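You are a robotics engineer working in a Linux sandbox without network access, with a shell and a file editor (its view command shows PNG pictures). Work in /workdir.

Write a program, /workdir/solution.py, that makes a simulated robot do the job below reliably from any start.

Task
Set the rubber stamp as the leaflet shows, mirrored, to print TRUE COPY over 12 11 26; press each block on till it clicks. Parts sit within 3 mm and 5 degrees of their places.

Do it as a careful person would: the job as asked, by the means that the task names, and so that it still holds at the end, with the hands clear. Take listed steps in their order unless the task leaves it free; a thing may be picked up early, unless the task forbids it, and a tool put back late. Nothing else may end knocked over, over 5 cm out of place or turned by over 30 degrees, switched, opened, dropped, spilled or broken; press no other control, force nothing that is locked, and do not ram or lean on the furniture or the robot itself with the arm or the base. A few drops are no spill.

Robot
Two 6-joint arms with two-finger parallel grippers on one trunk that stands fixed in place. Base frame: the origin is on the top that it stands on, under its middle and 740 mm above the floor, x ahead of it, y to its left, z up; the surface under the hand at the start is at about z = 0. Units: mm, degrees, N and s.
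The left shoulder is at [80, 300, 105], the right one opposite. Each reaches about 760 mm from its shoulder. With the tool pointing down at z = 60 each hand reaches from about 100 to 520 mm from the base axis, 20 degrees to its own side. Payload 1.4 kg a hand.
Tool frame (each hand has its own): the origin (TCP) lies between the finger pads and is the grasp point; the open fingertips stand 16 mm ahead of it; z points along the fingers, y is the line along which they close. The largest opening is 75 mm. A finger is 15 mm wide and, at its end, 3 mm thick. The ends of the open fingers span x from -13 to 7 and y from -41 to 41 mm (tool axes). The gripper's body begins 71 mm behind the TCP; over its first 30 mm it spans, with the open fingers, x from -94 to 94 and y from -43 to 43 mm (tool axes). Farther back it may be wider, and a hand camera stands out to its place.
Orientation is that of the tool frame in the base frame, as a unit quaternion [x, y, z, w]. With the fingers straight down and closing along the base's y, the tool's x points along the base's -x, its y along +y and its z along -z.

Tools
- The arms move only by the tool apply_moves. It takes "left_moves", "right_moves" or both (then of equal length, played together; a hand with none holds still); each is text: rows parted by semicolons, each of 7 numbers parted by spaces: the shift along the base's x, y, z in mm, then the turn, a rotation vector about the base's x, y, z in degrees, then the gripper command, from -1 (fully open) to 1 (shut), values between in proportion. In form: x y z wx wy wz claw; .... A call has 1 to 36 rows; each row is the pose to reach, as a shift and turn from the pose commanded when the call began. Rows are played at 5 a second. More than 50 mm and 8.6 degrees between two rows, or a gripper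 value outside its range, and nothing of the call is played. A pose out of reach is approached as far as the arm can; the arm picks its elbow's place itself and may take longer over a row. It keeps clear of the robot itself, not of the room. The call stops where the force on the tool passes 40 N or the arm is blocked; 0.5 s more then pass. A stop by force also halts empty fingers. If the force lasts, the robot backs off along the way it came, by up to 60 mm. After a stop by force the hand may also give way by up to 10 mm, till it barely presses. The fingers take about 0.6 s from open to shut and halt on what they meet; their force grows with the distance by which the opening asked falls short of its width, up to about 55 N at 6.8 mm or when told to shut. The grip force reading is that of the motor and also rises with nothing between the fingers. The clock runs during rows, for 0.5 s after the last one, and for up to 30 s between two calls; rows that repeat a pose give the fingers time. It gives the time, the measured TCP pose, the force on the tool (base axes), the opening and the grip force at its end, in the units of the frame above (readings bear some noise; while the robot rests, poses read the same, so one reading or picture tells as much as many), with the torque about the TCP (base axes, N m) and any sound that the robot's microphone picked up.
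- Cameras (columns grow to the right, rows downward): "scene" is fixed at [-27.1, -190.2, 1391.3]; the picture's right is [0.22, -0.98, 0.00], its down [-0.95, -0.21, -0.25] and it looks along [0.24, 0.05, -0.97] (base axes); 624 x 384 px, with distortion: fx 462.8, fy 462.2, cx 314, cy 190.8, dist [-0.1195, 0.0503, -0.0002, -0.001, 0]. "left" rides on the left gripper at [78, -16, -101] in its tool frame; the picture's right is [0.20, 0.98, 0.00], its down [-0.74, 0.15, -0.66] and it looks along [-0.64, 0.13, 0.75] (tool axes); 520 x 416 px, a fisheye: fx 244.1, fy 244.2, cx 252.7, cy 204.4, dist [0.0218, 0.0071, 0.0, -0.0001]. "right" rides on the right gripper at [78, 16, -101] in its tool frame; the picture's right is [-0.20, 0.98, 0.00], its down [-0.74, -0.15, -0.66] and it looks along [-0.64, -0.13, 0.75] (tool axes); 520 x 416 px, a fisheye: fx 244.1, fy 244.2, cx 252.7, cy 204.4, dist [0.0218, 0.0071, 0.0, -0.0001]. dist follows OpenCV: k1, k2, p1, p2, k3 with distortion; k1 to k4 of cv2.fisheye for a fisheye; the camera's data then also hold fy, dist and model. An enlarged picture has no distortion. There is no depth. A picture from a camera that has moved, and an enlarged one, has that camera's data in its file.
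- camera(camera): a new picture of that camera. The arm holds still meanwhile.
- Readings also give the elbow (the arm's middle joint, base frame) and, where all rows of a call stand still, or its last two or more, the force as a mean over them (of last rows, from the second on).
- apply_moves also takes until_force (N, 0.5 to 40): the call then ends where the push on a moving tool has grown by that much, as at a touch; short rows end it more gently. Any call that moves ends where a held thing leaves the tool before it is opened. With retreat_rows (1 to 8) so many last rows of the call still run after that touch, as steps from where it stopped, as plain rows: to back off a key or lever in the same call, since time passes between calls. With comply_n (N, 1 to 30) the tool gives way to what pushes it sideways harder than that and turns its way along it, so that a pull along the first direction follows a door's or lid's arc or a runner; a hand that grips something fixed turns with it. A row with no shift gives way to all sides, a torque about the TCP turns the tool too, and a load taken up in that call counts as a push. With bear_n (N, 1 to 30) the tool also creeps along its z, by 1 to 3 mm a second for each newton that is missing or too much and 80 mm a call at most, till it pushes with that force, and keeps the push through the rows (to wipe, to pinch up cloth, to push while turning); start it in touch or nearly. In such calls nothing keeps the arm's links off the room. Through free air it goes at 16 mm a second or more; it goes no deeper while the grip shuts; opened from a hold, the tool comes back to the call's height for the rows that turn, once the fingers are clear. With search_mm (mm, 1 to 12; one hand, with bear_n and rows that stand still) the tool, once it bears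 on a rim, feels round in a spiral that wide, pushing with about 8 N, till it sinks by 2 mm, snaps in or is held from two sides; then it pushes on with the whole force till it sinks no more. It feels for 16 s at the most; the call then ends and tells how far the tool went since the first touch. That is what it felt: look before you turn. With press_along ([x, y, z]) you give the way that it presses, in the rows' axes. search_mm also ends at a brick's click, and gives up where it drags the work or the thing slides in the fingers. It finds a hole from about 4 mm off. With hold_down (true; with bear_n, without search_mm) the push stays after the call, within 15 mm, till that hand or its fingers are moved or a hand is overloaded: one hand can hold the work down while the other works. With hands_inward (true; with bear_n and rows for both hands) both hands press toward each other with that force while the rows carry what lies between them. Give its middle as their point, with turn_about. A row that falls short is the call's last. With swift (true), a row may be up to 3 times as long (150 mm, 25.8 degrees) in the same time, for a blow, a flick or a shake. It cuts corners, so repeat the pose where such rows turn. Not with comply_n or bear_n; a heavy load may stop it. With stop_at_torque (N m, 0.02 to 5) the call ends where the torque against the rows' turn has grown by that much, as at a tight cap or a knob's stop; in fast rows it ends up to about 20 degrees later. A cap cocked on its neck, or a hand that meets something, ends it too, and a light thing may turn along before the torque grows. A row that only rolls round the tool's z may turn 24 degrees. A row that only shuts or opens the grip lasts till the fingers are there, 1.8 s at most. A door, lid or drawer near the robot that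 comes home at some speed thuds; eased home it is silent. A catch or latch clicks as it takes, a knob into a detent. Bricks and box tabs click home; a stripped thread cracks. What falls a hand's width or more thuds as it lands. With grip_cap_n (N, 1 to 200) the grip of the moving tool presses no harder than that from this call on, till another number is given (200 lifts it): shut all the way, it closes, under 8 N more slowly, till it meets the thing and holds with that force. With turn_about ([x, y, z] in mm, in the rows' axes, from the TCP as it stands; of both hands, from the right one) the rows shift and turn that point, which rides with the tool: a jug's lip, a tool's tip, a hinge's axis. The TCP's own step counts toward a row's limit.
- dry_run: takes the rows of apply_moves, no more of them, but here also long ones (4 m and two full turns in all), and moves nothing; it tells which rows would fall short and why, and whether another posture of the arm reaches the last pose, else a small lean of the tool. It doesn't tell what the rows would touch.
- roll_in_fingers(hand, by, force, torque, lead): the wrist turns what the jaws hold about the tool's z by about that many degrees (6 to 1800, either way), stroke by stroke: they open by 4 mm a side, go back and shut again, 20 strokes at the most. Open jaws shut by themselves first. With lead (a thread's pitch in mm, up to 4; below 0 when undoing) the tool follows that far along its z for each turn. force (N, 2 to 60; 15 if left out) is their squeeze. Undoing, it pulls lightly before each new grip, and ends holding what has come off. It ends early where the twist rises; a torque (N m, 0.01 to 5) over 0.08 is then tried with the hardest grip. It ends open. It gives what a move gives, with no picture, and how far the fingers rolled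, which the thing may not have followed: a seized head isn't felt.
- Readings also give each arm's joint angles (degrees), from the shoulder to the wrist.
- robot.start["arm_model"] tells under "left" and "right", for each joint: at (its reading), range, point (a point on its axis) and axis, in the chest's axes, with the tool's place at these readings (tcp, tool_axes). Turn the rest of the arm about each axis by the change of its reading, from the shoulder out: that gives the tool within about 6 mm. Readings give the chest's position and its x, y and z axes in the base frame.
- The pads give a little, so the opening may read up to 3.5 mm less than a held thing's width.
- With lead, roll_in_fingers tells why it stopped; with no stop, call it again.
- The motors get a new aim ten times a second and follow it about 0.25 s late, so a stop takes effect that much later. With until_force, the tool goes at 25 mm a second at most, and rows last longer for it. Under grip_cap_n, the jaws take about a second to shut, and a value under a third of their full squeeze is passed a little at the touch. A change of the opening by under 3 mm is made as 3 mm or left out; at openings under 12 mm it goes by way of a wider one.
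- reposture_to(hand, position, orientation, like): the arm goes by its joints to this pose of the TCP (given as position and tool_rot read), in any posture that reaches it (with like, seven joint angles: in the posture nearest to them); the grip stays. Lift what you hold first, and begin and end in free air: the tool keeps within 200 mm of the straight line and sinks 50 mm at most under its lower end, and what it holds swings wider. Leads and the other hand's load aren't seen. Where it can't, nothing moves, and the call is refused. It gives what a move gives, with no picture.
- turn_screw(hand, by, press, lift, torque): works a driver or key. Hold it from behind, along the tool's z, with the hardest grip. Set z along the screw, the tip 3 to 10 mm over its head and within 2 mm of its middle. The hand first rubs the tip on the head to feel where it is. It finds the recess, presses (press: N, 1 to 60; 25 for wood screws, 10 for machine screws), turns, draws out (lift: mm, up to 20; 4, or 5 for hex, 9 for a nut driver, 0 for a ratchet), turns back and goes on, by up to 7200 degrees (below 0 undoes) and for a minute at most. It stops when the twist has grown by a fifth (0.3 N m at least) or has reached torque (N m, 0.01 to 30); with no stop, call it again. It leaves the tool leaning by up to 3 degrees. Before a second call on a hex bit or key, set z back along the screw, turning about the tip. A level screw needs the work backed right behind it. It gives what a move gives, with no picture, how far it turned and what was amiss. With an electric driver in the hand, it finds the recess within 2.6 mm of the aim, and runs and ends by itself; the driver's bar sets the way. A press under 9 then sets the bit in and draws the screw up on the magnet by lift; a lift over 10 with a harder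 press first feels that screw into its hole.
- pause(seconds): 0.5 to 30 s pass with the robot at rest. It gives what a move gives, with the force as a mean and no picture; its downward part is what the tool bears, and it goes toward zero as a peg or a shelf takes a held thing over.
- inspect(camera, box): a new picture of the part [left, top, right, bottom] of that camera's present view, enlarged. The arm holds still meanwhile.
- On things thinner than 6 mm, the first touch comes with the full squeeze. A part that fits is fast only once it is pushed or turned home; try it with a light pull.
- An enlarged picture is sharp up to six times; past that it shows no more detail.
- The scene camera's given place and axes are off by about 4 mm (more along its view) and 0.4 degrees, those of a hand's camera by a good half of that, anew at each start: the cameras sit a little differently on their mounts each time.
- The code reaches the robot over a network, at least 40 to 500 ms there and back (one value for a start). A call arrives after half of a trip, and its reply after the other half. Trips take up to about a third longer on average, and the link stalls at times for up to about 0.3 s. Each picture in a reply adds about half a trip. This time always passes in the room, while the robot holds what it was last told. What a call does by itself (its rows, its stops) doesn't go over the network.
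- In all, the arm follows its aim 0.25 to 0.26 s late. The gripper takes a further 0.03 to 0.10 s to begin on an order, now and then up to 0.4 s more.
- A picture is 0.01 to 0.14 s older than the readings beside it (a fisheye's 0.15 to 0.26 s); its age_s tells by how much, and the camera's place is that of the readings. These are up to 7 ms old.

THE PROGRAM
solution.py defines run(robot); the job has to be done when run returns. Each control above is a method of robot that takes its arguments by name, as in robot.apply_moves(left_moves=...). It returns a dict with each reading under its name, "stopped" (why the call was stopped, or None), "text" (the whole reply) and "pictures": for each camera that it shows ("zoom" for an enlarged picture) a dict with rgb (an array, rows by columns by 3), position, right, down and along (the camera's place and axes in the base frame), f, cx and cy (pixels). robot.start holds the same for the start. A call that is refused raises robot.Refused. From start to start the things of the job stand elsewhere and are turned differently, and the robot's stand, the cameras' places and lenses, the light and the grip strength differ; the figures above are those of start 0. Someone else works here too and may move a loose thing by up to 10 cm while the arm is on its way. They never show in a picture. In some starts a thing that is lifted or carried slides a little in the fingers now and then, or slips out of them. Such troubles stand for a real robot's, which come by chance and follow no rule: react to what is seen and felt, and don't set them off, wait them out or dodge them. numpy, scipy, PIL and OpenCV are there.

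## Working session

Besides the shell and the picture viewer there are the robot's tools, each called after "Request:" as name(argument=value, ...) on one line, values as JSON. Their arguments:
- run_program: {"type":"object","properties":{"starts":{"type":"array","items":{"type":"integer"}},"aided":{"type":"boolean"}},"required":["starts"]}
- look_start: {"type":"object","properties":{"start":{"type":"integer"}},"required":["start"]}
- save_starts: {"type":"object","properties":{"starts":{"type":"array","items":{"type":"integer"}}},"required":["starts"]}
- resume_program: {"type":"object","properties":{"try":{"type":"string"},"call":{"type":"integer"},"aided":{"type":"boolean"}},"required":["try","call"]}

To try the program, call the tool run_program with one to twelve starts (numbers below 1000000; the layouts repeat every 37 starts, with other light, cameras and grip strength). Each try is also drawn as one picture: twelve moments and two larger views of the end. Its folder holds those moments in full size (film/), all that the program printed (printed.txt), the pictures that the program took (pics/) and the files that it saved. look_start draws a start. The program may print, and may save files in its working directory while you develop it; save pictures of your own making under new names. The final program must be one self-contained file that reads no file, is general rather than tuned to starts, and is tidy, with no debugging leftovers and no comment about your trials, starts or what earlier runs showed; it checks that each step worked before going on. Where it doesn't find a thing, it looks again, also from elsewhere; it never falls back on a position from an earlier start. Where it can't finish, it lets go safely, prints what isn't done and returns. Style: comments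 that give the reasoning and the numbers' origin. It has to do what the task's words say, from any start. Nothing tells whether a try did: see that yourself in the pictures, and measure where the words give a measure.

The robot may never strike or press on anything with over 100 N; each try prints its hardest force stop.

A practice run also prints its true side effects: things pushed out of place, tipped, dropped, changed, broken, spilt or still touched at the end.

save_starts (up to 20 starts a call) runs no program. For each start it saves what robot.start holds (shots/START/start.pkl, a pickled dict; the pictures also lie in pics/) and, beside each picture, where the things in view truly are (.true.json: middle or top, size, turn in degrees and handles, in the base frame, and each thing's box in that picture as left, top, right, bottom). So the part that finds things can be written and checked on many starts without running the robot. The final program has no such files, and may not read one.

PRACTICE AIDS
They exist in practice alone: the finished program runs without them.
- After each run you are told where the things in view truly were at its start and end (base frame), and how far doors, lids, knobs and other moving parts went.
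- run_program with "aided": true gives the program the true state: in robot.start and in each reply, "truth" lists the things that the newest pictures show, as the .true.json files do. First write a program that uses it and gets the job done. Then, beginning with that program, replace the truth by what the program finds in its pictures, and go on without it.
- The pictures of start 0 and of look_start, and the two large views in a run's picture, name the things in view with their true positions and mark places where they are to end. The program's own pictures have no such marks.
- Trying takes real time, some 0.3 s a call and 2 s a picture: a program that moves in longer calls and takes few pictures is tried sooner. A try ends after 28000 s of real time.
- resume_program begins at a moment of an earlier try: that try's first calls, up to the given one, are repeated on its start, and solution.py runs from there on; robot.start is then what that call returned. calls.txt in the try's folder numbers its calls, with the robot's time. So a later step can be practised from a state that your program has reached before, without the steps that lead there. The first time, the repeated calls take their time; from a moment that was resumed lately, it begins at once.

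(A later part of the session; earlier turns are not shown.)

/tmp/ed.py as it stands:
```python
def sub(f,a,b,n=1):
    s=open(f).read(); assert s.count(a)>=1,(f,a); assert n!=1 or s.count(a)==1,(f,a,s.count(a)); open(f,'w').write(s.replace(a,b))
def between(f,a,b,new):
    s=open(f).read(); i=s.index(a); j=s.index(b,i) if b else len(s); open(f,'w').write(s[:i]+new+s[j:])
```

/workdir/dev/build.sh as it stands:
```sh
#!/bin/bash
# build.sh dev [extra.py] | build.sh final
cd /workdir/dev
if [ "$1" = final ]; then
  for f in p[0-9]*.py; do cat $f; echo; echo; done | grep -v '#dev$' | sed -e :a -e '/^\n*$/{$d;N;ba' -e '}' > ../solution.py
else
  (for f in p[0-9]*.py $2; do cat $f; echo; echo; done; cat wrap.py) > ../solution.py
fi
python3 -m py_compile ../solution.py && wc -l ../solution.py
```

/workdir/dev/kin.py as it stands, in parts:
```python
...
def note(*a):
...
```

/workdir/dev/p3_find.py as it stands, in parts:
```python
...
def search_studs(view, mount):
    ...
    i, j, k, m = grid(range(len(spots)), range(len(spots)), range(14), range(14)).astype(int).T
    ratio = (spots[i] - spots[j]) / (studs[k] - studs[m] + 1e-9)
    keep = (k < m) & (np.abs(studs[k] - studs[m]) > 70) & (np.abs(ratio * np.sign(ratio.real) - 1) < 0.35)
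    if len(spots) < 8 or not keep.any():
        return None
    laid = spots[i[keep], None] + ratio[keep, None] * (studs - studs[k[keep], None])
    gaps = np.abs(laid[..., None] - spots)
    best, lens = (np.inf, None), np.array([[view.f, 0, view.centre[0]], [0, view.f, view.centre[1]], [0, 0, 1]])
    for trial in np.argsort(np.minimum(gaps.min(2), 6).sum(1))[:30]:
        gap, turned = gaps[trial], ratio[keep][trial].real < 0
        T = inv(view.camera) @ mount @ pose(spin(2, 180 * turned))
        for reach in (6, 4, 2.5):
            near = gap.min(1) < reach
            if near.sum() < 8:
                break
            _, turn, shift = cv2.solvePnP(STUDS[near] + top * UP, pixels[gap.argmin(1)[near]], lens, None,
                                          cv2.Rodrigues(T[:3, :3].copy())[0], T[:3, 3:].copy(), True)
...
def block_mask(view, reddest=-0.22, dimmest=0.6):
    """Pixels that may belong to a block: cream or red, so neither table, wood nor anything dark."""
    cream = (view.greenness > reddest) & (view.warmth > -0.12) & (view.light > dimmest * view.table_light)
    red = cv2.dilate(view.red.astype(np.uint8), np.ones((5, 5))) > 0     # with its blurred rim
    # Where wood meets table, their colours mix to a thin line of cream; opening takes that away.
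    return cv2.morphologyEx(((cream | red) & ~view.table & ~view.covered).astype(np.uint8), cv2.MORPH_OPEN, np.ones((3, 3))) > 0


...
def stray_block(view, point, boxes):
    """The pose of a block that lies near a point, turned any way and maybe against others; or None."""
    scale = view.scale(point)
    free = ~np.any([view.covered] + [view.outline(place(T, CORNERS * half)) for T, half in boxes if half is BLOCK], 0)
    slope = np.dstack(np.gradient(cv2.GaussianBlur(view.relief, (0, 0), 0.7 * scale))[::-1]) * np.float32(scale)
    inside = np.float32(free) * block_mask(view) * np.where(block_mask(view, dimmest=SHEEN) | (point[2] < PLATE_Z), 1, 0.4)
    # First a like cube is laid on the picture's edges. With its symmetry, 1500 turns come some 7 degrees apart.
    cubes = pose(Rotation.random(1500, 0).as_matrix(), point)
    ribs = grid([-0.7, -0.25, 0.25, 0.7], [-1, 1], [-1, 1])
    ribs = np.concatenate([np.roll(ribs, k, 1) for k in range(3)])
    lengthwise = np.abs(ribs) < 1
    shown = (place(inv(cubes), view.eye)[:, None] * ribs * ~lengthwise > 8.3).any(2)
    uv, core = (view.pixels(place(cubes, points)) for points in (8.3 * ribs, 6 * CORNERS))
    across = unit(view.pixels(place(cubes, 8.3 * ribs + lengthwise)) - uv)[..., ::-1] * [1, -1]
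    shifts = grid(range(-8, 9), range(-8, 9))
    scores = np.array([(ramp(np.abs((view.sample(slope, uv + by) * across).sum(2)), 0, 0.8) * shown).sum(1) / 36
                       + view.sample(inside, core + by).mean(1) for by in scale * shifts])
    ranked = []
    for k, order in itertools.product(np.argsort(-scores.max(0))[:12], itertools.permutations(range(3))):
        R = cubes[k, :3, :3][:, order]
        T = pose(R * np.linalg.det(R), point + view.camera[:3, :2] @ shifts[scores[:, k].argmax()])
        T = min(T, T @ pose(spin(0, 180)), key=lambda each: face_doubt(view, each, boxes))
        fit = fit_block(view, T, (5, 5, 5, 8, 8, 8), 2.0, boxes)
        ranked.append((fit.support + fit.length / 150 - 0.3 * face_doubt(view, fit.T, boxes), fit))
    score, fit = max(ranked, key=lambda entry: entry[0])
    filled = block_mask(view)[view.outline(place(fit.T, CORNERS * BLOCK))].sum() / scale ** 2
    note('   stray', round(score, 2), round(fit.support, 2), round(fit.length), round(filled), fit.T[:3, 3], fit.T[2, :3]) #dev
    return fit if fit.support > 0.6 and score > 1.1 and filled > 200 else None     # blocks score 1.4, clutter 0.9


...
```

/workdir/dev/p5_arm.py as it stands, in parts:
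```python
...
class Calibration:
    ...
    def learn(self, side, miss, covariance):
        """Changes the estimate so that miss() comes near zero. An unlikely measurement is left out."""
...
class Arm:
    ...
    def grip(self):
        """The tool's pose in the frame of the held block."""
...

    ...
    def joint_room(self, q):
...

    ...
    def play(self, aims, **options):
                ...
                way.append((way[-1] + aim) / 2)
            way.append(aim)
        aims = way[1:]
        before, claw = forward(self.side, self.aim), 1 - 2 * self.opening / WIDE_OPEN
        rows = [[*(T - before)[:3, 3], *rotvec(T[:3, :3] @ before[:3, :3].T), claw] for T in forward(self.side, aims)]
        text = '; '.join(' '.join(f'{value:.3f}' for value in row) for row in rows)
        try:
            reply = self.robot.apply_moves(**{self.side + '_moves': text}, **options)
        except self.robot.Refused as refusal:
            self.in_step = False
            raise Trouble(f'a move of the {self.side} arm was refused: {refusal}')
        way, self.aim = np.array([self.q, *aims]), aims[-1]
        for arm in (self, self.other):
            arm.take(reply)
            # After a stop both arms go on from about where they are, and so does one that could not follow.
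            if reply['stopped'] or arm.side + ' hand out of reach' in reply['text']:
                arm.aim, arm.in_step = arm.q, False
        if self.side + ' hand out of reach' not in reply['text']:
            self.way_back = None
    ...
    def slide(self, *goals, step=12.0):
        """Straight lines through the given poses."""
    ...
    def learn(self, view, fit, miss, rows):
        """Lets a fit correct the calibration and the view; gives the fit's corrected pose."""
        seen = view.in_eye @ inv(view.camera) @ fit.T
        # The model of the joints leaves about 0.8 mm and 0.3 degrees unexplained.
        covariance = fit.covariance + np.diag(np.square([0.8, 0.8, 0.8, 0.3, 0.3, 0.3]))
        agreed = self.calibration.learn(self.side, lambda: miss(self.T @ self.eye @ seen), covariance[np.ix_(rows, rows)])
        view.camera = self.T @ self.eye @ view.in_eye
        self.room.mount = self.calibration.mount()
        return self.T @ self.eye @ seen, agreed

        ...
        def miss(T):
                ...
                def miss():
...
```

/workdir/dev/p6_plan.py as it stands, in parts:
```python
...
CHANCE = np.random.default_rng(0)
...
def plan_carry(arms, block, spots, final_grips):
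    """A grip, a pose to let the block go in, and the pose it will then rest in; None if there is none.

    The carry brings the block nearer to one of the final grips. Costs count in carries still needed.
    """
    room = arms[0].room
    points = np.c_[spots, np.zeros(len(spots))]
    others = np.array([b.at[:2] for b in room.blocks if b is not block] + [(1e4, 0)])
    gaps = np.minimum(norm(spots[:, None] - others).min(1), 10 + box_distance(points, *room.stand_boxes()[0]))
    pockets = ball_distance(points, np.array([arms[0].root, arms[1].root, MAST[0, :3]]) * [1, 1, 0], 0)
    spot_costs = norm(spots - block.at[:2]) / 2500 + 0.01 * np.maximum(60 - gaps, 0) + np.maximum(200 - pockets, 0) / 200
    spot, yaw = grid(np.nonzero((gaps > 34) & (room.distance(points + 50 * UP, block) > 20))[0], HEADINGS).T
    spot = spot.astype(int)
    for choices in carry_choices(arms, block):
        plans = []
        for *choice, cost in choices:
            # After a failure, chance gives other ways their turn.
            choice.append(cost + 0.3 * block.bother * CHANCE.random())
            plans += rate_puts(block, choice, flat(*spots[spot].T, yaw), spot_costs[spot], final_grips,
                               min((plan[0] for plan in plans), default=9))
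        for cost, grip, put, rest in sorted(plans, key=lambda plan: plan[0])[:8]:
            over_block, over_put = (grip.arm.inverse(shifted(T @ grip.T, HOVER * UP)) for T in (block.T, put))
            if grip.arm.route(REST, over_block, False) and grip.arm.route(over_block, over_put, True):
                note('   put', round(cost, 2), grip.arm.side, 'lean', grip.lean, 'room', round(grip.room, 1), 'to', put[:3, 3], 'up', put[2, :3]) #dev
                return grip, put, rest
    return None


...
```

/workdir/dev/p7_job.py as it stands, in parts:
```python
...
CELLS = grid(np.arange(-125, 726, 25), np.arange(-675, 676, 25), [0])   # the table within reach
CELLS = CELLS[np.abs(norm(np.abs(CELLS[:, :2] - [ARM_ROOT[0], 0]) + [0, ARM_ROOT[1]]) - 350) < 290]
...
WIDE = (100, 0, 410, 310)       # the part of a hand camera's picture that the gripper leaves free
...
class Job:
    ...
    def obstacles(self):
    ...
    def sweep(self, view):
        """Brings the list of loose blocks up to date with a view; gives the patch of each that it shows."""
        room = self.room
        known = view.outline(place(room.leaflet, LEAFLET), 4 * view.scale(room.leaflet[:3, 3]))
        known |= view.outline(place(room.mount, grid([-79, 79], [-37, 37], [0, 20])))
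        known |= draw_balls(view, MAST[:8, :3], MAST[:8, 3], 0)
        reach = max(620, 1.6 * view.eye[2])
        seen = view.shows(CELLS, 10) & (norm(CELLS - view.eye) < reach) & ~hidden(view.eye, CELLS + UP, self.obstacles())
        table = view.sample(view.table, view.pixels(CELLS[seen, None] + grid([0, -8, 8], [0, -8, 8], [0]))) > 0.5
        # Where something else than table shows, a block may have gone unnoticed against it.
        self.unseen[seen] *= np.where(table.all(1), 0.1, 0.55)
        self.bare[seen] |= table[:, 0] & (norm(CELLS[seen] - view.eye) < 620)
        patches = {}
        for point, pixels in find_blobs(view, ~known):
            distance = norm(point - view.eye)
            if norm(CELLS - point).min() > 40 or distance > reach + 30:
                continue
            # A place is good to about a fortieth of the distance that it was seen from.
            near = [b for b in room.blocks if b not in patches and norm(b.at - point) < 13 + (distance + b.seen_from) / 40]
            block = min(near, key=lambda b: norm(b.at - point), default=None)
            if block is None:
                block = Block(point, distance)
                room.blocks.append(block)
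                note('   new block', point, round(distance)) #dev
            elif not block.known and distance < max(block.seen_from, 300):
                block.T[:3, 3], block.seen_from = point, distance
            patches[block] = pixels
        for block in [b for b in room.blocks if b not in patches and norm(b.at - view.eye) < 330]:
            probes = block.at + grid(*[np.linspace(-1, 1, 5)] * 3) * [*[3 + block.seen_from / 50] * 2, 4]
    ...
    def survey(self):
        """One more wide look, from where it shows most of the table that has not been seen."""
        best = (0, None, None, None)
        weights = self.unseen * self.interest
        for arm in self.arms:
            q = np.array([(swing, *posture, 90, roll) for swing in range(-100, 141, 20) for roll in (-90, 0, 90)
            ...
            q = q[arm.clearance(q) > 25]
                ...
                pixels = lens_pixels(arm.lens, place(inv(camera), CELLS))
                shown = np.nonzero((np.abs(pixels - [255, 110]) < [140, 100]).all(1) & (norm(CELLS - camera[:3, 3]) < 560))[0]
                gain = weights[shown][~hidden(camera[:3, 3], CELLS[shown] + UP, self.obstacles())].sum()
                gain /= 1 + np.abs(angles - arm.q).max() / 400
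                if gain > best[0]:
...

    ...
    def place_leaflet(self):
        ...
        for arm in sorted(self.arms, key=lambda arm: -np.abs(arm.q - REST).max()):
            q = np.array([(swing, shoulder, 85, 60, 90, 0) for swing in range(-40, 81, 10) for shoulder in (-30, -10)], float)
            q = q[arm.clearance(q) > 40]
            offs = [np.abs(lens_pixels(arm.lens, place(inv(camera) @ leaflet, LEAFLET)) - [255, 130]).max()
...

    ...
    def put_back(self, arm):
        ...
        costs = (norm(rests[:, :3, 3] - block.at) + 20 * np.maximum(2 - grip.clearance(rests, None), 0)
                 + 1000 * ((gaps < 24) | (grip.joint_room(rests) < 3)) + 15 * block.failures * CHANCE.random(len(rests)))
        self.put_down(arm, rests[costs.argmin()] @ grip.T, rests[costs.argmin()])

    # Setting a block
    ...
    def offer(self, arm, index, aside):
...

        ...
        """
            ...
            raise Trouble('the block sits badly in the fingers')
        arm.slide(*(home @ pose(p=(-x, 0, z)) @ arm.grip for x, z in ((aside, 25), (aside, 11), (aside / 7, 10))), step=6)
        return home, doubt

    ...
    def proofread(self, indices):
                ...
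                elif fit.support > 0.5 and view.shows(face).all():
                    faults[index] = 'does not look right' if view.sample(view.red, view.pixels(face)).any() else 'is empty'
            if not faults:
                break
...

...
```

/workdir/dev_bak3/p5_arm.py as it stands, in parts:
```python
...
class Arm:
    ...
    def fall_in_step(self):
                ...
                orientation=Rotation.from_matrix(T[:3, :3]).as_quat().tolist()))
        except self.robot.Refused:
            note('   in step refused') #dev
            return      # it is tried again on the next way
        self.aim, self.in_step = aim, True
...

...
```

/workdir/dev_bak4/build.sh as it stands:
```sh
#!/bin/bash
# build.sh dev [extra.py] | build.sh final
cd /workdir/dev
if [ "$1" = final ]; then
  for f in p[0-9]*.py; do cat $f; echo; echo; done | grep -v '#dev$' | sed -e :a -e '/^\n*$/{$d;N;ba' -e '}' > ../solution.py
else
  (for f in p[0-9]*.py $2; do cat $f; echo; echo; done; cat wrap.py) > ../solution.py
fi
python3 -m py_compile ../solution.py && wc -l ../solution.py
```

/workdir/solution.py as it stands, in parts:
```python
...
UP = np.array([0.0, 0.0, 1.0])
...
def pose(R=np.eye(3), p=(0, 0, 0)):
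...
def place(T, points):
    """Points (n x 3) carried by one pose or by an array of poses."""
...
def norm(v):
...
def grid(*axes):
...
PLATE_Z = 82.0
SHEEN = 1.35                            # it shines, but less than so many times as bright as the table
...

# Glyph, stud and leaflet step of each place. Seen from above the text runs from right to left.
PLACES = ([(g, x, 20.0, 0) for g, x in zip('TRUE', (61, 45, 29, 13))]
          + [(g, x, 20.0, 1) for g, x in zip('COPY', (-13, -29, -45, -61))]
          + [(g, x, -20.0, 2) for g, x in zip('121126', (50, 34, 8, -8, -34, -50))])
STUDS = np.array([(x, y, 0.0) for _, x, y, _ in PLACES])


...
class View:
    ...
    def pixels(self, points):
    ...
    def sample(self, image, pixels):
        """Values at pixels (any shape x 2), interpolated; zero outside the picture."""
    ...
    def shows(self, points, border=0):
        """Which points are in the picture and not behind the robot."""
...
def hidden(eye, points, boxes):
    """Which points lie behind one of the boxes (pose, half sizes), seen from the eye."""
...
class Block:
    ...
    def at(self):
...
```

```bash
cd /workdir/dev; cat > /tmp/a.py <<'EOF'
exec(open('ed.py').read())
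import glob
sub('p3_find.py', """    return cv2.morphologyEx(((cream | red) & ~view.table & ~view.covered).astype(np.uint8), cv2.MORPH_OPEN, np.ones((3, 3))) > 0
""", """    mask = ((cream | red) & ~view.table & ~view.covered).astype(np.uint8)
    return cv2.morphologyEx(mask, cv2.MORPH_OPEN, np.ones((3, 3))) > 0
""")
sub('p3_find.py', """    inside = np.float32(free) * block_mask(view) * np.where(block_mask(view, dimmest=SHEEN) | (point[2] < PLATE_Z), 1, 0.4)
""", """    no_sheen = block_mask(view, dimmest=SHEEN) | (point[2] < PLATE_Z)
    inside = np.float32(free) * block_mask(view) * np.where(no_sheen, 1, 0.4)
""")
sub('p5_arm.py', """        covariance = fit.covariance + np.diag(np.square([0.8, 0.8, 0.8, 0.3, 0.3, 0.3]))
        agreed = self.calibration.learn(self.side, lambda: miss(self.T @ self.eye @ seen), covariance[np.ix_(rows, rows)])
""", """        covariance = (fit.covariance + np.diag(np.square([0.8, 0.8, 0.8, 0.3, 0.3, 0.3])))[np.ix_(rows, rows)]
        agreed = self.calibration.learn(self.side, lambda: miss(self.T @ self.eye @ seen), covariance)
""")
sub('p5_arm.py', """        except self.robot.Refused as refusal:
            note('   reposture refused', q - self.q, refusal) #dev
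""", """        except self.robot.Refused:
            note('   reposture refused', q - self.q) #dev
""")
sub('p6_plan.py', """    spot_costs = norm(spots - block.at[:2]) / 2500 + 0.01 * np.maximum(60 - gaps, 0) + np.maximum(200 - pockets, 0) / 200
""", """    spot_costs = (norm(spots - block.at[:2]) / 2500 + 0.01 * np.maximum(60 - gaps, 0)
                  + np.maximum(200 - pockets, 0) / 200)
""")
sub('p7_job.py', """        seen = view.shows(CELLS, 10) & (norm(CELLS - view.eye) < reach) & ~hidden(view.eye, CELLS + UP, self.obstacles())
""", """        seen = view.shows(CELLS, 10) & (norm(CELLS - view.eye) < reach)
        seen &= ~hidden(view.eye, CELLS + UP, self.obstacles())
""")
sub('p7_job.py', """            near = [b for b in room.blocks if b not in patches and norm(b.at - point) < 13 + (distance + b.seen_from) / 40]
""", """            near = [b for b in room.blocks
                    if b not in patches and norm(b.at - point) < 13 + (distance + b.seen_from) / 40]
""")
sub('p7_job.py', """                shown = np.nonzero((np.abs(pixels - [255, 110]) < [140, 100]).all(1) & (norm(CELLS - camera[:3, 3]) < 560))[0]
""", """                framed = (np.abs(pixels - [255, 110]) < [140, 100]).all(1)      # in WIDE and above the fingers
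                shown = np.nonzero(framed & (norm(CELLS - camera[:3, 3]) < 560))[0]
""")
sub('p7_job.py', """            q = np.array([(swing, shoulder, 85, 60, 90, 0) for swing in range(-40, 81, 10) for shoulder in (-30, -10)], float)
""", """            q = grid(range(-40, 81, 10), (-30, -10), [85], [60], [90], [0])
""")
sub('p7_job.py', """                 + 1000 * ((gaps < 24) | (grip.joint_room(rests) < 3)) + 15 * block.failures * CHANCE.random(len(rests)))
""", """                 + 1000 * ((gaps < 24) | (grip.joint_room(rests) < 3))
                 + 15 * block.failures * CHANCE.random(len(rests)))
""")
sub('p7_job.py', """        arm.slide(*(home @ pose(p=(-x, 0, z)) @ arm.grip for x, z in ((aside, 25), (aside, 11), (aside / 7, 10))), step=6)
""", """        way = ((-aside, 0, 25), (-aside, 0, 11), (-aside / 7, 0, 10))
        arm.slide(*(home @ pose(p=point) @ arm.grip for point in way), step=6)
""")
sub('p7_job.py', """                    faults[index] = 'does not look right' if view.sample(view.red, view.pixels(face)).any() else 'is empty'
""", """                    red = view.sample(view.red, view.pixels(face)).any()
                    faults[index] = 'does not look right' if red else 'is empty'
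""")
for f in glob.glob('p[0-9]*.py'):
    s=open(f).read()
    if 'Glyph, stud and leaflet step' in s:
        s=s.replace("""# Glyph, stud and leaflet step of each place. Seen from above the text runs from right to left.
PLACES = ([(g, x, 20.0, 0) for g, x in zip('TRUE', (61, 45, 29, 13))]
          + [(g, x, 20.0, 1) for g, x in zip('COPY', (-13, -29, -45, -61))]
          + [(g, x, -20.0, 2) for g, x in zip('121126', (50, 34, 8, -8, -34, -50))])
STUDS = np.array([(x, y, 0.0) for _, x, y, _ in PLACES])
""","""# Glyph and stud of each place, in the leaflet's order. Seen from above the text runs from right to left.
PLACES = ([(g, x, 20.0) for g, x in zip('TRUE', (61, 45, 29, 13))]
          + [(g, x, 20.0) for g, x in zip('COPY', (-13, -29, -45, -61))]
          + [(g, x, -20.0) for g, x in zip('121126', (50, 34, 8, -8, -34, -50))])
STUDS = np.array([(x, y, 0.0) for _, x, y in PLACES])
""")
    s=s.replace('trials','candidates').replace('for trial in','for pair in').replace('[trial]','[pair]')
    open(f,'w').write(s.rstrip('\n')+'\n')
EOF
python3 - < /tmp/a.py; ./build.sh final; python3 /tmp/lint.py; awk 'length>120{print FNR": "length": "$0}' ../solution.py; grep -n 'PLACES\[\|in PLACES' ../solution.py | cut -c1-150; grep -n 'pair\b' ../solution.py | cut -c1-150; diff -r ../dev_bak4 . | grep -c '^[<>]'
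```

```text
2288 ../solution.py
unused global _
483: 123:         scores = np.concatenate([score(flat(*part.T)) for part in np.array_split(candidates, len(candidates) // 5000 + 1)])
237:STUDS = np.array([(x, y, 0.0) for _, x, y in PLACES])
788:    return reading is not None and reading[0] == PLACES[index][0] and apart(reading[1], home)[1] < 90
2184:        block = self.next_block(PLACES[index][0])
2194:            raise Trouble(f'no block with the {PLACES[index][0]} was found')
2200:        grips = usable(final, block) if block.glyph == PLACES[index][0] else []
2280:            print(f'Not done: place {index + 1}, for the {PLACES[index][0]}, {fault}.')
2284:        print(f'Not done: {trouble}. Still to set:', *(glyph for glyph, *_ in PLACES[len(job.room.filled):]))
555:    for pair in np.argsort(np.minimum(gaps.min(2), 6).sum(1))[:30]:
556:        gap, turned = gaps[pair], ratio[keep][pair].real < 0
643:                pair = area > 1.5 * 290 * (1.4 * norm(ray[:2]) - ray[2]) and view.scale(point) > 1.5
645:                          for part in (halves(pixels) if pair else [pixels])]
1493:    """Grips on a resting block across either pair of its upright faces.
59
```

```bash
cd /workdir/dev; sed -i 's/\bcandidates\b/poses/g' p3_find.py; sed -i 's/for pair in np.argsort/for match in np.argsort/; s/gaps\[pair\], ratio\[keep\]\[pair\]/gaps[match], ratio[keep][match]/' p3_find.py; ./build.sh final; sed -n 478,487p ../solution.py; sed -n 553,557p ../solution.py; python3 /tmp/lint.py; awk 'length>120' ../solution.py; cd ..; python3 -c "import solution; print(solution.STUDS.shape)"; cp -r dev dev_bak5; cp solution.py final_v1.py
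```

```text
2288 ../solution.py
def best_level_pose(score, middle, spans, steps):
    """Grid search over x, y and yaw, narrowed twice; gives the pose and its score."""
    middle, spans, steps = (np.array(a, float) for a in (middle, spans, steps))
    for _ in range(3):
        poses = middle + grid(*[np.arange(-span, span + 1e-6, step) for span, step in zip(spans, steps)])
        scores = np.concatenate([score(flat(*part.T)) for part in np.array_split(poses, len(poses) // 5000 + 1)])
        middle, spans, steps = poses[scores.argmax()], steps, steps / 3
    return flat(*middle), scores.max()


    gaps = np.abs(laid[..., None] - spots)
    best, lens = (np.inf, None), np.array([[view.f, 0, view.centre[0]], [0, view.f, view.centre[1]], [0, 0, 1]])
    for match in np.argsort(np.minimum(gaps.min(2), 6).sum(1))[:30]:
        gap, turned = gaps[match], ratio[keep][match].real < 0
        T = inv(view.camera) @ mount @ pose(spin(2, 180 * turned))
unused global _
(14, 3)
```

Request:
run_program(starts=[24,25,26,27,28,29,30,31,32,33,34,35])

```text
start 24: the program ran to its end; ended at 1425 s after 775 calls; force stops 0; side effects: none; picture: runs/026_start24/film.png
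truly, at the start (base frame, mm): letter t block middle [63.0, 110.0, 7.0], turned -175.0 degrees; letter r block middle [220.0, -76.0, 7.0], turned 92.0 degrees; letter u block middle [359.0, -76.0, 7.0], turned 122.0 degrees; letter e block middle [323.0, 33.0, 7.0], turned -133.0 degrees; letter c block middle [120.0, 169.0, 7.0], turned -95.0 degrees; letter o block middle [315.0, 282.0, 7.0], turned 153.0 degrees; letter p block middle [213.0, -144.0, 7.0], turned 45.0 degrees; letter y block middle [168.0, 215.0, 7.0], turned -28.0 degrees; figure one block middle [157.0, -10.0, 7.0], turned -69.0 degrees; figure two block middle [311.0, 137.0, 7.0], turned -74.0 degrees; figure one block middle [300.0, 224.0, 7.0], turned 22.0 degrees; figure one block middle [264.0, -77.0, 7.0], turned 84.0 degrees; figure two block middle [252.0, 361.0, 7.0], turned -164.0 degrees; figure six block middle [133.0, 28.0, 7.0], turned -89.0 degrees; leaflet middle [499.0, 202.0, 133.0], turned -77.0 degrees; stamp mount middle [220.0, 65.0, 51.0], turned -81.0 degrees
truly, at the end (base frame, mm): letter t block middle [249.0, 9.0, 91.0], turned -79.0 degrees; letter r block middle [247.0, 25.0, 91.0], turned -81.0 degrees; letter u block middle [244.0, 41.0, 91.0], turned -80.0 degrees; letter e block middle [241.0, 57.0, 91.0], turned -81.0 degrees; letter c block middle [237.0, 82.0, 91.0], turned -81.0 degrees; letter o block middle [235.0, 98.0, 91.0], turned 99.0 degrees; letter p block middle [232.0, 113.0, 91.0], turned -80.0 degrees; letter y block middle [229.0, 129.0, 91.0], turned -81.0 degrees; figure one block middle [208.0, 14.0, 91.0], turned -80.0 degrees; figure two block middle [205.0, 30.0, 91.0], turned -81.0 degrees; figure one block middle [199.0, 71.0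, 91.0], turned -81.0 degrees; figure one block middle [201.0, 55.0, 91.0], turned -81.0 degrees; figure two block middle [194.0, 96.0, 91.0], turned -81.0 degrees; figure six block middle [192.0, 112.0, 91.0], turned -81.0 degrees; stamp mount middle [220.0, 66.0, 51.0], turned -81.0 degrees; leaflet middle [499.0, 202.0, 133.0], turned -77.0 degrees
The stamp is set: all 14 blocks have clicked home and read right.

start 25: the program ran to its end; ended at 1512 s after 737 calls; force stops 0; side effects: none; picture: runs/026_start25/film.png
truly, at the start (base frame, mm): letter t block middle [94.0, -44.0, 7.0], turned 177.0 degrees; letter r block middle [332.0, 305.0, 7.0], turned -50.0 degrees; letter u block middle [296.0, -149.0, 7.0], turned -83.0 degrees; letter e block middle [387.0, -42.0, 7.0], turned -116.0 degrees; letter c block middle [204.0, -186.0, 7.0], turned -161.0 degrees; letter o block middle [404.0, 173.0, 7.0], turned 7.0 degrees; letter p block middle [443.0, -9.0, 7.0], turned 135.0 degrees; letter y block middle [381.0, 222.0, 7.0], turned -76.0 degrees; figure one block middle [51.0, -148.0, 7.0], turned -55.0 degrees; figure two block middle [377.0, 43.0, 7.0], turned 138.0 degrees; figure one block middle [386.0, -126.0, 7.0], turned -36.0 degrees; figure one block middle [490.0, -175.0, 7.0], turned 3.0 degrees; figure two block middle [176.0, 39.0, 7.0], turned -12.0 degrees; figure six block middle [183.0, 193.0, 7.0], turned 11.0 degrees; stamp mount middle [282.0, 75.0, 51.0], turned -81.0 degrees; leaflet middle [605.0, 100.0, 133.0], turned -76.0 degrees
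truly, at the end (base frame, mm): letter t block middle [311.0, 18.0, 91.0], turned -81.0 degrees; letter r block middle [308.0, 34.0, 91.0], turned -81.0 degrees; letter u block middle [306.0, 50.0, 91.0], turned -81.0 degrees; letter e block middle [303.0, 66.0, 91.0], turned -81.0 degrees; letter c block middle [299.0, 91.0, 91.0], turned -81.0 degrees; letter o block middle [297.0, 107.0, 91.0], turned -81.0 degrees; letter p block middle [294.0, 122.0, 91.0], turned -81.0 degrees; letter y block middle [292.0, 138.0, 91.0], turned -81.0 degrees; figure one block middle [261.0, 80.0, 91.0], turned -80.0 degrees; figure two block middle [256.0, 105.0, 91.0], turned -82.0 degrees; figure one block middle [263.0, 64.0, 91.0], turned -81.0 degrees; figure one block middle [270.0, 23.0, 91.0], turned -81.0 degrees; figure two block middle [267.0, 39.0, 91.0], turned -81.0 degrees; figure six block middle [254.0, 121.0, 91.0], turned -80.0 degrees; stamp mount middle [282.0, 75.0, 51.0], turned -81.0 degrees; leaflet middle [605.0, 100.0, 133.0], turned -76.0 degrees
The stamp is set: all 14 blocks have clicked home and read right.

start 26: the program ran to its end; ended at 1325 s after 734 calls; force stops 0; side effects: none; picture: runs/026_start26/film.png
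truly, at the start (base frame, mm): letter t block middle [84.0, -110.0, 7.0], turned 82.0 degrees; letter r block middle [126.0, 32.0, 7.0], turned 108.0 degrees; letter u block middle [132.0, 103.0, 7.0], turned -25.0 degrees; letter e block middle [329.0, -383.0, 7.0], turned -38.0 degrees; letter c block middle [402.0, -224.0, 7.0], turned -143.0 degrees; letter o block middle [99.0, -33.0, 7.0], turned 123.0 degrees; letter p block middle [315.0, -127.0, 7.0], turned -61.0 degrees; letter y block middle [33.0, 87.0, 7.0], turned 1.0 degrees; figure one block middle [141.0, -301.0, 7.0], turned 138.0 degrees; figure two block middle [334.0, 110.0, 7.0], turned 105.0 degrees; figure one block middle [396.0, -302.0, 7.0], turned 18.0 degrees; figure one block middle [64.0, -173.0, 7.0], turned 171.0 degrees; figure two block middle [328.0, -30.0, 7.0], turned -31.0 degrees; figure six block middle [243.0, 78.0, 7.0], turned 72.0 degrees; stamp mount middle [225.0, -105.0, 51.0], turned -86.0 degrees; leaflet middle [552.0, -44.0, 133.0], turned -91.0 degrees
truly, at the end (base frame, mm): letter t block middle [249.0, -165.0, 91.0], turned -86.0 degrees; letter r block middle [247.0, -149.0, 91.0], turned -87.0 degrees; letter u block middle [246.0, -133.0, 91.0], turned -87.0 degrees; letter e block middle [245.0, -117.0, 91.0], turned -86.0 degrees; letter c block middle [244.0, -92.0, 91.0], turned -86.0 degrees; letter o block middle [243.0, -76.0, 91.0], turned -87.0 degrees; letter p block middle [242.0, -60.0, 91.0], turned -86.0 degrees; letter y block middle [241.0, -44.0, 91.0], turned -86.0 degrees; figure one block middle [208.0, -156.0, 91.0], turned -86.0 degrees; figure two block middle [203.0, -73.0, 91.0], turned -86.0 degrees; figure one block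 middle [205.0, -115.0, 91.0], turned -87.0 degrees; figure one block middle [204.0, -99.0, 91.0], turned -87.0 degrees; figure two block middle [207.0, -140.0, 91.0], turned -86.0 degrees; figure six block middle [202.0, -57.0, 91.0], turned -86.0 degrees; stamp mount middle [225.0, -106.0, 51.0], turned -86.0 degrees; leaflet middle [552.0, -44.0, 133.0], turned -91.0 degrees
The stamp is set: all 14 blocks have clicked home and read right.

start 27: the program ran to its end; ended at 1206 s after 598 calls; force stops 0; side effects: none; picture: runs/026_start27/film.png
truly, at the start (base frame, mm): letter t block middle [291.0, 93.0, 7.0], turned 133.0 degrees; letter r block middle [113.0, 66.0, 7.0], turned 65.0 degrees; letter u block middle [220.0, 186.0, 7.0], turned -1.0 degrees; letter e block middle [293.0, -336.0, 7.0], turned -33.0 degrees; letter c block middle [137.0, -156.0, 7.0], turned -97.0 degrees; letter o block middle [219.0, -193.0, 7.0], turned 101.0 degrees; letter p block middle [319.0, -259.0, 7.0], turned 62.0 degrees; letter y block middle [189.0, 263.0, 7.0], turned 35.0 degrees; figure one block middle [290.0, -178.0, 7.0], turned 0.0 degrees; figure two block middle [141.0, 209.0, 7.0], turned 18.0 degrees; figure one block middle [82.0, -153.0, 7.0], turned 53.0 degrees; figure one block middle [179.0, -237.0, 7.0], turned -66.0 degrees; figure two block middle [163.0, 166.0, 7.0], turned -50.0 degrees; figure six block middle [305.0, 219.0, 7.0], turned -175.0 degrees; leaflet middle [499.0, 65.0, 133.0], turned -104.0 degrees; stamp mount middle [261.0, -32.0, 51.0], turned -94.0 degrees
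truly, at the end (base frame, mm): letter t block middle [276.0, -95.0, 91.0], turned -94.0 degrees; letter r block middle [277.0, -79.0, 91.0], turned -94.0 degrees; letter u block middle [278.0, -63.0, 91.0], turned -93.0 degrees; letter e block middle [279.0, -47.0, 91.0], turned -94.0 degrees; letter c block middle [281.0, -21.0, 91.0], turned -94.0 degrees; letter o block middle [282.0, -5.0, 91.0], turned -94.0 degrees; letter p block middle [283.0, 11.0, 91.0], turned -94.0 degrees; letter y block middle [284.0, 27.0, 91.0], turned -94.0 degrees; figure one block middle [240.0, -39.0, 91.0], turned -94.0 degrees; figure two block middle [243.0, 2.0, 91.0], turned -94.0 degrees; figure one block middle [241.0, -23.0, 91.0], turned -94.0 degrees; figure one block middle [237.0, -81.0, 91.0], turned -94.0 degrees; figure two block middle [238.0, -65.0, 91.0], turned -94.0 degrees; figure six block middle [244.0, 18.0, 91.0], turned -94.0 degrees; stamp mount middle [260.0, -33.0, 51.0], turned -94.0 degrees; leaflet middle [499.0, 65.0, 133.0], turned -104.0 degrees
The stamp is set: all 14 blocks have clicked home and read right.

start 28: the program ran to its end; ended at 1428 s after 748 calls; force stops 0; side effects: none; picture: runs/026_start28/film.png
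truly, at the start (base frame, mm): letter t block middle [401.0, 35.0, 7.0], turned -39.0 degrees; letter r block middle [149.0, -69.0, 7.0], turned 79.0 degrees; letter u block middle [264.0, 229.0, 7.0], turned 47.0 degrees; letter e block middle [298.0, -318.0, 7.0], turned 58.0 degrees; letter c block middle [376.0, -41.0, 7.0], turned -140.0 degrees; letter o block middle [227.0, 165.0, 7.0], turned 40.0 degrees; letter p block middle [128.0, -172.0, 7.0], turned 138.0 degrees; letter y block middle [81.0, 136.0, 7.0], turned 46.0 degrees; figure one block middle [164.0, 48.0, 7.0], turned -89.0 degrees; figure two block middle [379.0, -99.0, 7.0], turned 69.0 degrees; figure one block middle [118.0, -9.0, 7.0], turned -13.0 degrees; figure one block middle [161.0, -9.0, 7.0], turned 62.0 degrees; figure two block middle [354.0, 275.0, 7.0], turned -12.0 degrees; figure six block middle [226.0, 325.0, 7.0], turned 101.0 degrees; stamp mount middle [263.0, 9.0, 51.0], turned -91.0 degrees; leaflet middle [591.0, -14.0, 133.0], turned -90.0 degrees
truly, at the end (base frame, mm): letter t block middle [282.0, -52.0, 91.0], turned -90.0 degrees; letter r block middle [282.0, -36.0, 91.0], turned -91.0 degrees; letter u block middle [282.0, -20.0, 91.0], turned -92.0 degrees; letter e block middle [283.0, -4.0, 91.0], turned -91.0 degrees; letter c block middle [283.0, 22.0, 91.0], turned -91.0 degrees; letter o block middle [284.0, 38.0, 91.0], turned -91.0 degrees; letter p block middle [284.0, 54.0, 91.0], turned -91.0 degrees; letter y block middle [284.0, 70.0, 91.0], turned -92.0 degrees; figure one block middle [243.0, 2.0, 91.0], turned -91.0 degrees; figure two block middle [242.0, -24.0, 91.0], turned -91.0 degrees; figure one block middle [242.0, -40.0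, 91.0], turned -90.0 degrees; figure one block middle [243.0, 18.0, 91.0], turned -91.0 degrees; figure two block middle [244.0, 43.0, 91.0], turned -92.0 degrees; figure six block middle [244.0, 59.0, 91.0], turned -92.0 degrees; stamp mount middle [263.0, 9.0, 51.0], turned -91.0 degrees
The stamp is set: all 14 blocks have clicked home and read right.

start 29: the program ran to its end; ended at 1316 s after 781 calls; force stops 0; side effects: none; picture: runs/026_start29/film.png
truly, at the start (base frame, mm): letter t block middle [201.0, 9.0, 7.0], turned 88.0 degrees; letter r block middle [483.0, 452.0, 7.0], turned 123.0 degrees; letter u block middle [306.0, 265.0, 7.0], turned -21.0 degrees; letter e block middle [221.0, 359.0, 7.0], turned -23.0 degrees; letter c block middle [273.0, 321.0, 7.0], turned 179.0 degrees; letter o block middle [473.0, 277.0, 7.0], turned 178.0 degrees; letter p block middle [234.0, -52.0, 7.0], turned 29.0 degrees; letter y block middle [367.0, 59.0, 7.0], turned 159.0 degrees; figure one block middle [232.0, 238.0, 7.0], turned 30.0 degrees; figure two block middle [513.0, 544.0, 7.0], turned -1.0 degrees; figure one block middle [129.0, 207.0, 7.0], turned -19.0 degrees; figure one block middle [229.0, 77.0, 7.0], turned -49.0 degrees; figure two block middle [506.0, 250.0, 7.0], turned -37.0 degrees; figure six block middle [491.0, 178.0, 7.0], turned 123.0 degrees; stamp mount middle [366.0, 190.0, 51.0], turned -134.0 degrees; leaflet middle [518.0, -90.0, 133.0], turned -138.0 degrees
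truly, at the end (base frame, mm): letter t block middle [338.0, 133.0, 91.0], turned -134.0 degrees; letter r block middle [349.0, 145.0, 91.0], turned -134.0 degrees; letter u block middle [360.0, 156.0, 91.0], turned -134.0 degrees; letter e block middle [371.0, 167.0, 91.0], turned -134.0 degrees; letter c block middle [389.0, 186.0, 91.0], turned -135.0 degrees; letter o block middle [400.0, 197.0, 91.0], turned -134.0 degrees; letter p block middle [411.0, 209.0, 91.0], turned -134.0 degrees; letter y block middle [422.0, 220.0, 91.0], turned -133.0 degrees; figure one block middle [357.0, 210.0, 91.0], turned -133.0 degrees; figure two block middle [375.0, 229.0, 91.0], turned -134.0 degrees; figure one block middle [346.0, 199.0, 91.0], turned -134.0 degrees; figure one block middle [317.0, 169.0, 91.0], turned -134.0 degrees; figure two block middle [328.0, 180.0, 91.0], turned -134.0 degrees; figure six block middle [386.0, 240.0, 91.0], turned -134.0 degrees; stamp mount middle [366.0, 191.0, 51.0], turned -134.0 degrees; leaflet middle [518.0, -90.0, 133.0], turned -138.0 degrees
The stamp is set: all 14 blocks have clicked home and read right.

start 30: the program ran to its end; ended at 1325 s after 772 calls; force stops 0; side effects: none; picture: runs/026_start30/film.png
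truly, at the start (base frame, mm): letter t block middle [230.0, -37.0, 7.0], turned -57.0 degrees; letter r block middle [396.0, 28.0, 7.0], turned 136.0 degrees; letter u block middle [414.0, 255.0, 7.0], turned -141.0 degrees; letter e block middle [414.0, -46.0, 7.0], turned -53.0 degrees; letter c block middle [439.0, 35.0, 7.0], turned 115.0 degrees; letter o block middle [208.0, 43.0, 7.0], turned 164.0 degrees; letter p block middle [191.0, -169.0, 7.0], turned 64.0 degrees; letter y block middle [231.0, 262.0, 7.0], turned 160.0 degrees; figure one block middle [307.0, -14.0, 7.0], turned 89.0 degrees; figure two block middle [472.0, 245.0, 7.0], turned -65.0 degrees; figure one block middle [227.0, 128.0, 7.0], turned 36.0 degrees; figure one block middle [162.0, 249.0, 7.0], turned 107.0 degrees; figure two block middle [257.0, 328.0, 7.0], turned -56.0 degrees; figure six block middle [190.0, 450.0, 7.0], turned -4.0 degrees; stamp mount middle [305.0, 146.0, 51.0], turned -95.0 degrees; leaflet middle [605.0, 176.0, 133.0], turned -94.0 degrees
truly, at the end (base frame, mm): letter t block middle [319.0, 84.0, 91.0], turned -95.0 degrees; letter r block middle [321.0, 100.0, 91.0], turned -95.0 degrees; letter u block middle [322.0, 116.0, 91.0], turned -95.0 degrees; letter e block middle [323.0, 132.0, 91.0], turned -95.0 degrees; letter c block middle [325.0, 157.0, 91.0], turned -94.0 degrees; letter o block middle [327.0, 173.0, 91.0], turned -95.0 degrees; letter p block middle [328.0, 189.0, 91.0], turned -94.0 degrees; letter y block middle [329.0, 205.0, 91.0], turned -95.0 degrees; figure one block middle [280.0, 98.0, 91.0], turned -95.0 degrees; figure two block middle [282.0, 114.0, 91.0], turned -95.0 degrees; figure one block middle [284.0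, 140.0, 91.0], turned -95.0 degrees; figure one block middle [285.0, 156.0, 91.0], turned -94.0 degrees; figure two block middle [287.0, 181.0, 91.0], turned -95.0 degrees; figure six block middle [289.0, 197.0, 91.0], turned -95.0 degrees; stamp mount middle [304.0, 146.0, 51.0], turned -95.0 degrees; leaflet middle [605.0, 176.0, 133.0], turned -94.0 degrees
The stamp is set: all 14 blocks have clicked home and read right.

start 31: the program ran to its end; ended at 1398 s after 740 calls; force stops 0; side effects: none; picture: runs/026_start31/film.png
truly, at the start (base frame, mm): letter t block middle [118.0, 116.0, 7.0], turned -177.0 degrees; letter r block middle [159.0, 167.0, 7.0], turned -81.0 degrees; letter u block middle [357.0, 336.0, 7.0], turned 20.0 degrees; letter e block middle [157.0, -56.0, 7.0], turned 14.0 degrees; letter c block middle [277.0, -124.0, 7.0], turned 17.0 degrees; letter o block middle [100.0, 40.0, 7.0], turned 140.0 degrees; letter p block middle [236.0, -151.0, 7.0], turned -57.0 degrees; letter y block middle [374.0, 66.0, 7.0], turned 40.0 degrees; figure one block middle [197.0, 38.0, 7.0], turned -118.0 degrees; figure two block middle [424.0, 10.0, 7.0], turned -131.0 degrees; figure one block middle [306.0, -78.0, 7.0], turned 101.0 degrees; figure one block middle [371.0, 141.0, 7.0], turned 145.0 degrees; figure two block middle [149.0, 232.0, 7.0], turned -142.0 degrees; figure six block middle [355.0, 238.0, 7.0], turned 56.0 degrees; stamp mount middle [277.0, 103.0, 51.0], turned -79.0 degrees; leaflet middle [586.0, 101.0, 133.0], turned -83.0 degrees
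truly, at the end (base frame, mm): letter t block middle [308.0, 47.0, 91.0], turned -80.0 degrees; letter r block middle [305.0, 62.0, 91.0], turned -80.0 degrees; letter u block middle [302.0, 78.0, 91.0], turned -80.0 degrees; letter e block middle [299.0, 94.0, 91.0], turned -79.0 degrees; letter c block middle [294.0, 119.0, 91.0], turned -80.0 degrees; letter o block middle [291.0, 135.0, 91.0], turned -80.0 degrees; letter p block middle [288.0, 150.0, 91.0], turned -80.0 degrees; letter y block middle [285.0, 166.0, 91.0], turned -80.0 degrees; figure one block middle [259.0, 91.0, 91.0], turned -80.0 degrees; figure two block middle [263.0, 66.0, 91.0], turned -79.0 degrees; figure one block middle [266.0, 50.0, 91.0], turned -80.0 degrees; figure one block middle [256.0, 107.0, 91.0], turned -80.0 degrees; figure two block middle [251.0, 132.0, 91.0], turned -80.0 degrees; figure six block middle [248.0, 148.0, 91.0], turned -80.0 degrees; stamp mount middle [277.0, 103.0, 51.0], turned -79.0 degrees; leaflet middle [586.0, 101.0, 133.0], turned -83.0 degrees
The stamp is set: all 14 blocks have clicked home and read right.

start 32: the program ran to its end; ended at 1818 s after 898 calls; force stops 1, the hardest at 48 N; side effects: none; picture: runs/026_start32/film.png
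truly, at the start (base frame, mm): letter t block middle [116.0, 30.0, 7.0], turned -103.0 degrees; letter r block middle [225.0, -201.0, 7.0], turned 165.0 degrees; letter u block middle [375.0, 194.0, 7.0], turned 122.0 degrees; letter e block middle [288.0, 184.0, 7.0], turned 119.0 degrees; letter c block middle [366.0, 4.0, 7.0], turned -110.0 degrees; letter o block middle [257.0, 222.0, 7.0], turned -115.0 degrees; letter p block middle [259.0, -141.0, 7.0], turned -63.0 degrees; letter y block middle [242.0, 275.0, 7.0], turned -101.0 degrees; figure one block middle [393.0, -289.0, 7.0], turned 19.0 degrees; figure two block middle [268.0, -198.0, 7.0], turned -156.0 degrees; figure one block middle [121.0, -99.0, 7.0], turned 87.0 degrees; figure one block middle [149.0, -193.0, 7.0], turned -10.0 degrees; figure two block middle [329.0, 119.0, 7.0], turned 25.0 degrees; figure six block middle [180.0, 269.0, 7.0], turned 178.0 degrees; leaflet middle [570.0, 75.0, 133.0], turned -93.0 degrees; stamp mount middle [265.0, 3.0, 51.0], turned -86.0 degrees
truly, at the end (base frame, mm): letter t block middle [173.0, 121.0, 9.0], turned -178.0 degrees; letter r block middle [284.0, -198.0, 9.0], turned 178.0 degrees; letter u block middle [376.0, 198.0, 9.0], turned 78.0 degrees; letter e block middle [299.0, 179.0, 9.0], turned 74.0 degrees; letter c block middle [368.0, -2.0, 9.0], turned -64.0 degrees; letter o block middle [294.0, 260.0, 9.0], turned 96.0 degrees; letter p block middle [263.0, -127.0, 9.0], turned 177.0 degrees; letter y block middle [273.0, 321.0, 9.0], turned -100.0 degrees; figure one block middle [393.0, -289.0, 7.0], turned 19.0 degrees; figure two block middle [349.0, -111.0, 9.0], turned -82.0 degrees; figure one block middle [221.0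, -198.0, 9.0], turned 139.0 degrees; figure two block middle [377.0, 113.0, 9.0], turned 69.0 degrees; figure six block middle [222.0, 176.0, 9.0], turned -138.0 degrees; stamp mount middle [265.0, 4.0, 51.0], turned -86.0 degrees; leaflet middle [585.0, 79.0, 133.0], turned -89.0 degrees
Not done: the mount is not plain to see. Still to set: T R U E C O P Y 1 2 1 1 2 6

start 33: the program ran to its end; ended at 1223 s after 678 calls; force stops 0; side effects: none; picture: runs/026_start33/film.png
truly, at the start (base frame, mm): letter t block middle [422.0, -320.0, 7.0], turned -102.0 degrees; letter r block middle [359.0, 119.0, 7.0], turned -147.0 degrees; letter u block middle [132.0, -70.0, 7.0], turned 97.0 degrees; letter e block middle [357.0, -125.0, 7.0], turned -158.0 degrees; letter c block middle [340.0, -189.0, 7.0], turned 71.0 degrees; letter o block middle [209.0, 247.0, 7.0], turned 127.0 degrees; letter p block middle [414.0, -134.0, 7.0], turned -41.0 degrees; letter y block middle [200.0, 203.0, 7.0], turned 59.0 degrees; figure one block middle [325.0, -267.0, 7.0], turned 51.0 degrees; figure two block middle [261.0, 324.0, 7.0], turned 43.0 degrees; figure one block middle [173.0, -208.0, 7.0], turned 170.0 degrees; figure one block middle [246.0, -320.0, 7.0], turned -170.0 degrees; figure two block middle [-3.0, 191.0, 7.0], turned -97.0 degrees; figure six block middle [172.0, 92.0, 7.0], turned -53.0 degrees; stamp mount middle [255.0, -25.0, 51.0], turned -81.0 degrees; leaflet middle [544.0, -4.0, 133.0], turned -77.0 degrees
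truly, at the end (base frame, mm): letter t block middle [284.0, -82.0, 91.0], turned -80.0 degrees; letter r block middle [282.0, -66.0, 91.0], turned -81.0 degrees; letter u block middle [279.0, -51.0, 91.0], turned -81.0 degrees; letter e block middle [276.0, -35.0, 91.0], turned -81.0 degrees; letter c block middle [272.0, -9.0, 91.0], turned -80.0 degrees; letter o block middle [270.0, 6.0, 91.0], turned -81.0 degrees; letter p block middle [267.0, 22.0, 91.0], turned -80.0 degrees; letter y block middle [265.0, 38.0, 91.0], turned -81.0 degrees; figure one block middle [236.0, -36.0, 91.0], turned -81.0 degrees; figure two block middle [230.0, 5.0, 91.0], turned -81.0 degrees; figure one block middle [234.0, -21.0, 91.0], turned -81.0 degrees; figure one block middle [243.0, -77.0, 91.0], turned -80.0 degrees; figure two block middle [240.0, -62.0, 91.0], turned -82.0 degrees; figure six block middle [227.0, 21.0, 91.0], turned -81.0 degrees; stamp mount middle [255.0, -25.0, 51.0], turned -81.0 degrees
The stamp is set: all 14 blocks have clicked home and read right.

start 34: the program ran to its end; ended at 1278 s after 671 calls; force stops 0; side effects: none; picture: runs/026_start34/film.png
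truly, at the start (base frame, mm): letter t block middle [148.0, -127.0, 7.0], turned -28.0 degrees; letter r block middle [111.0, -21.0, 7.0], turned -114.0 degrees; letter u block middle [362.0, 158.0, 7.0], turned -73.0 degrees; letter e block middle [360.0, -112.0, 7.0], turned -178.0 degrees; letter c block middle [385.0, -229.0, 7.0], turned 60.0 degrees; letter o block middle [30.0, 158.0, 7.0], turned 67.0 degrees; letter p block middle [115.0, -74.0, 7.0], turned 118.0 degrees; letter y block middle [439.0, 90.0, 7.0], turned 64.0 degrees; figure one block middle [196.0, -219.0, 7.0], turned -42.0 degrees; figure two block middle [324.0, -217.0, 7.0], turned 93.0 degrees; figure one block middle [247.0, -348.0, 7.0], turned -116.0 degrees; figure one block middle [276.0, -233.0, 7.0], turned -139.0 degrees; figure two block middle [195.0, 6.0, 7.0], turned 3.0 degrees; figure six block middle [360.0, -63.0, 7.0], turned 56.0 degrees; stamp mount middle [270.0, -85.0, 51.0], turned -94.0 degrees; leaflet middle [591.0, -64.0, 133.0], turned -101.0 degrees
truly, at the end (base frame, mm): letter t block middle [286.0, -148.0, 91.0], turned -94.0 degrees; letter r block middle [287.0, -132.0, 91.0], turned -93.0 degrees; letter u block middle [288.0, -116.0, 91.0], turned -93.0 degrees; letter e block middle [289.0, -100.0, 91.0], turned -93.0 degrees; letter c block middle [291.0, -74.0, 91.0], turned -94.0 degrees; letter o block middle [292.0, -58.0, 91.0], turned -94.0 degrees; letter p block middle [293.0, -42.0, 91.0], turned -94.0 degrees; letter y block middle [294.0, -26.0, 91.0], turned -93.0 degrees; figure one block middle [249.0, -92.0, 91.0], turned -94.0 degrees; figure two block middle [252.0, -51.0, 91.0], turned -94.0 degrees; figure one block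 middle [247.0, -134.0, 91.0], turned -93.0 degrees; figure one block middle [250.0, -76.0, 91.0], turned -94.0 degrees; figure two block middle [248.0, -118.0, 91.0], turned -93.0 degrees; figure six block middle [253.0, -35.0, 91.0], turned -93.0 degrees; stamp mount middle [270.0, -86.0, 51.0], turned -94.0 degrees
The stamp is set: all 14 blocks have clicked home and read right.

start 35: the program ran to its end; ended at 1450 s after 748 calls; force stops 0; side effects: none; picture: runs/026_start35/film.png
truly, at the start (base frame, mm): letter t block middle [237.0, -123.0, 7.0], turned -121.0 degrees; letter r block middle [369.0, 163.0, 7.0], turned -111.0 degrees; letter u block middle [369.0, 3.0, 7.0], turned 0.0 degrees; letter e block middle [354.0, -121.0, 7.0], turned -158.0 degrees; letter c block middle [356.0, -51.0, 7.0], turned 136.0 degrees; letter o block middle [122.0, -19.0, 7.0], turned -159.0 degrees; letter p block middle [122.0, -108.0, 7.0], turned 157.0 degrees; letter y block middle [342.0, 83.0, 7.0], turned -147.0 degrees; figure one block middle [60.0, -174.0, 7.0], turned 103.0 degrees; figure two block middle [230.0, 169.0, 7.0], turned 121.0 degrees; figure one block middle [277.0, -218.0, 7.0], turned -30.0 degrees; figure one block middle [323.0, -318.0, 7.0], turned 87.0 degrees; figure two block middle [180.0, 178.0, 7.0], turned 4.0 degrees; figure six block middle [58.0, 172.0, 7.0], turned -166.0 degrees; leaflet middle [528.0, 107.0, 133.0], turned -93.0 degrees; stamp mount middle [228.0, 27.0, 51.0], turned -88.0 degrees
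truly, at the end (base frame, mm): letter t block middle [249.0, -33.0, 91.0], turned -87.0 degrees; letter r block middle [248.0, -17.0, 91.0], turned -88.0 degrees; letter u block middle [248.0, -1.0, 91.0], turned -88.0 degrees; letter e block middle [247.0, 15.0, 91.0], turned -88.0 degrees; letter c block middle [247.0, 40.0, 91.0], turned -88.0 degrees; letter o block middle [246.0, 56.0, 91.0], turned -88.0 degrees; letter p block middle [245.0, 72.0, 91.0], turned -88.0 degrees; letter y block middle [245.0, 88.0, 91.0], turned -89.0 degrees; figure one block middle [207.0, 34.0, 91.0], turned -88.0 degrees; figure two block middle [208.0, -7.0, 91.0], turned -88.0 degrees; figure one block middle [207.0, 18.0, 91.0], turned -88.0 degrees; figure one block middle [209.0, -23.0, 91.0], turned -87.0 degrees; figure two block middle [206.0, 60.0, 91.0], turned -89.0 degrees; figure six block middle [205.0, 76.0, 91.0], turned -88.0 degrees; stamp mount middle [227.0, 27.0, 51.0], turned -88.0 degrees; leaflet middle [528.0, 107.0, 133.0], turned -93.0 degrees
The stamp is set: all 14 blocks have clicked home and read right.
```

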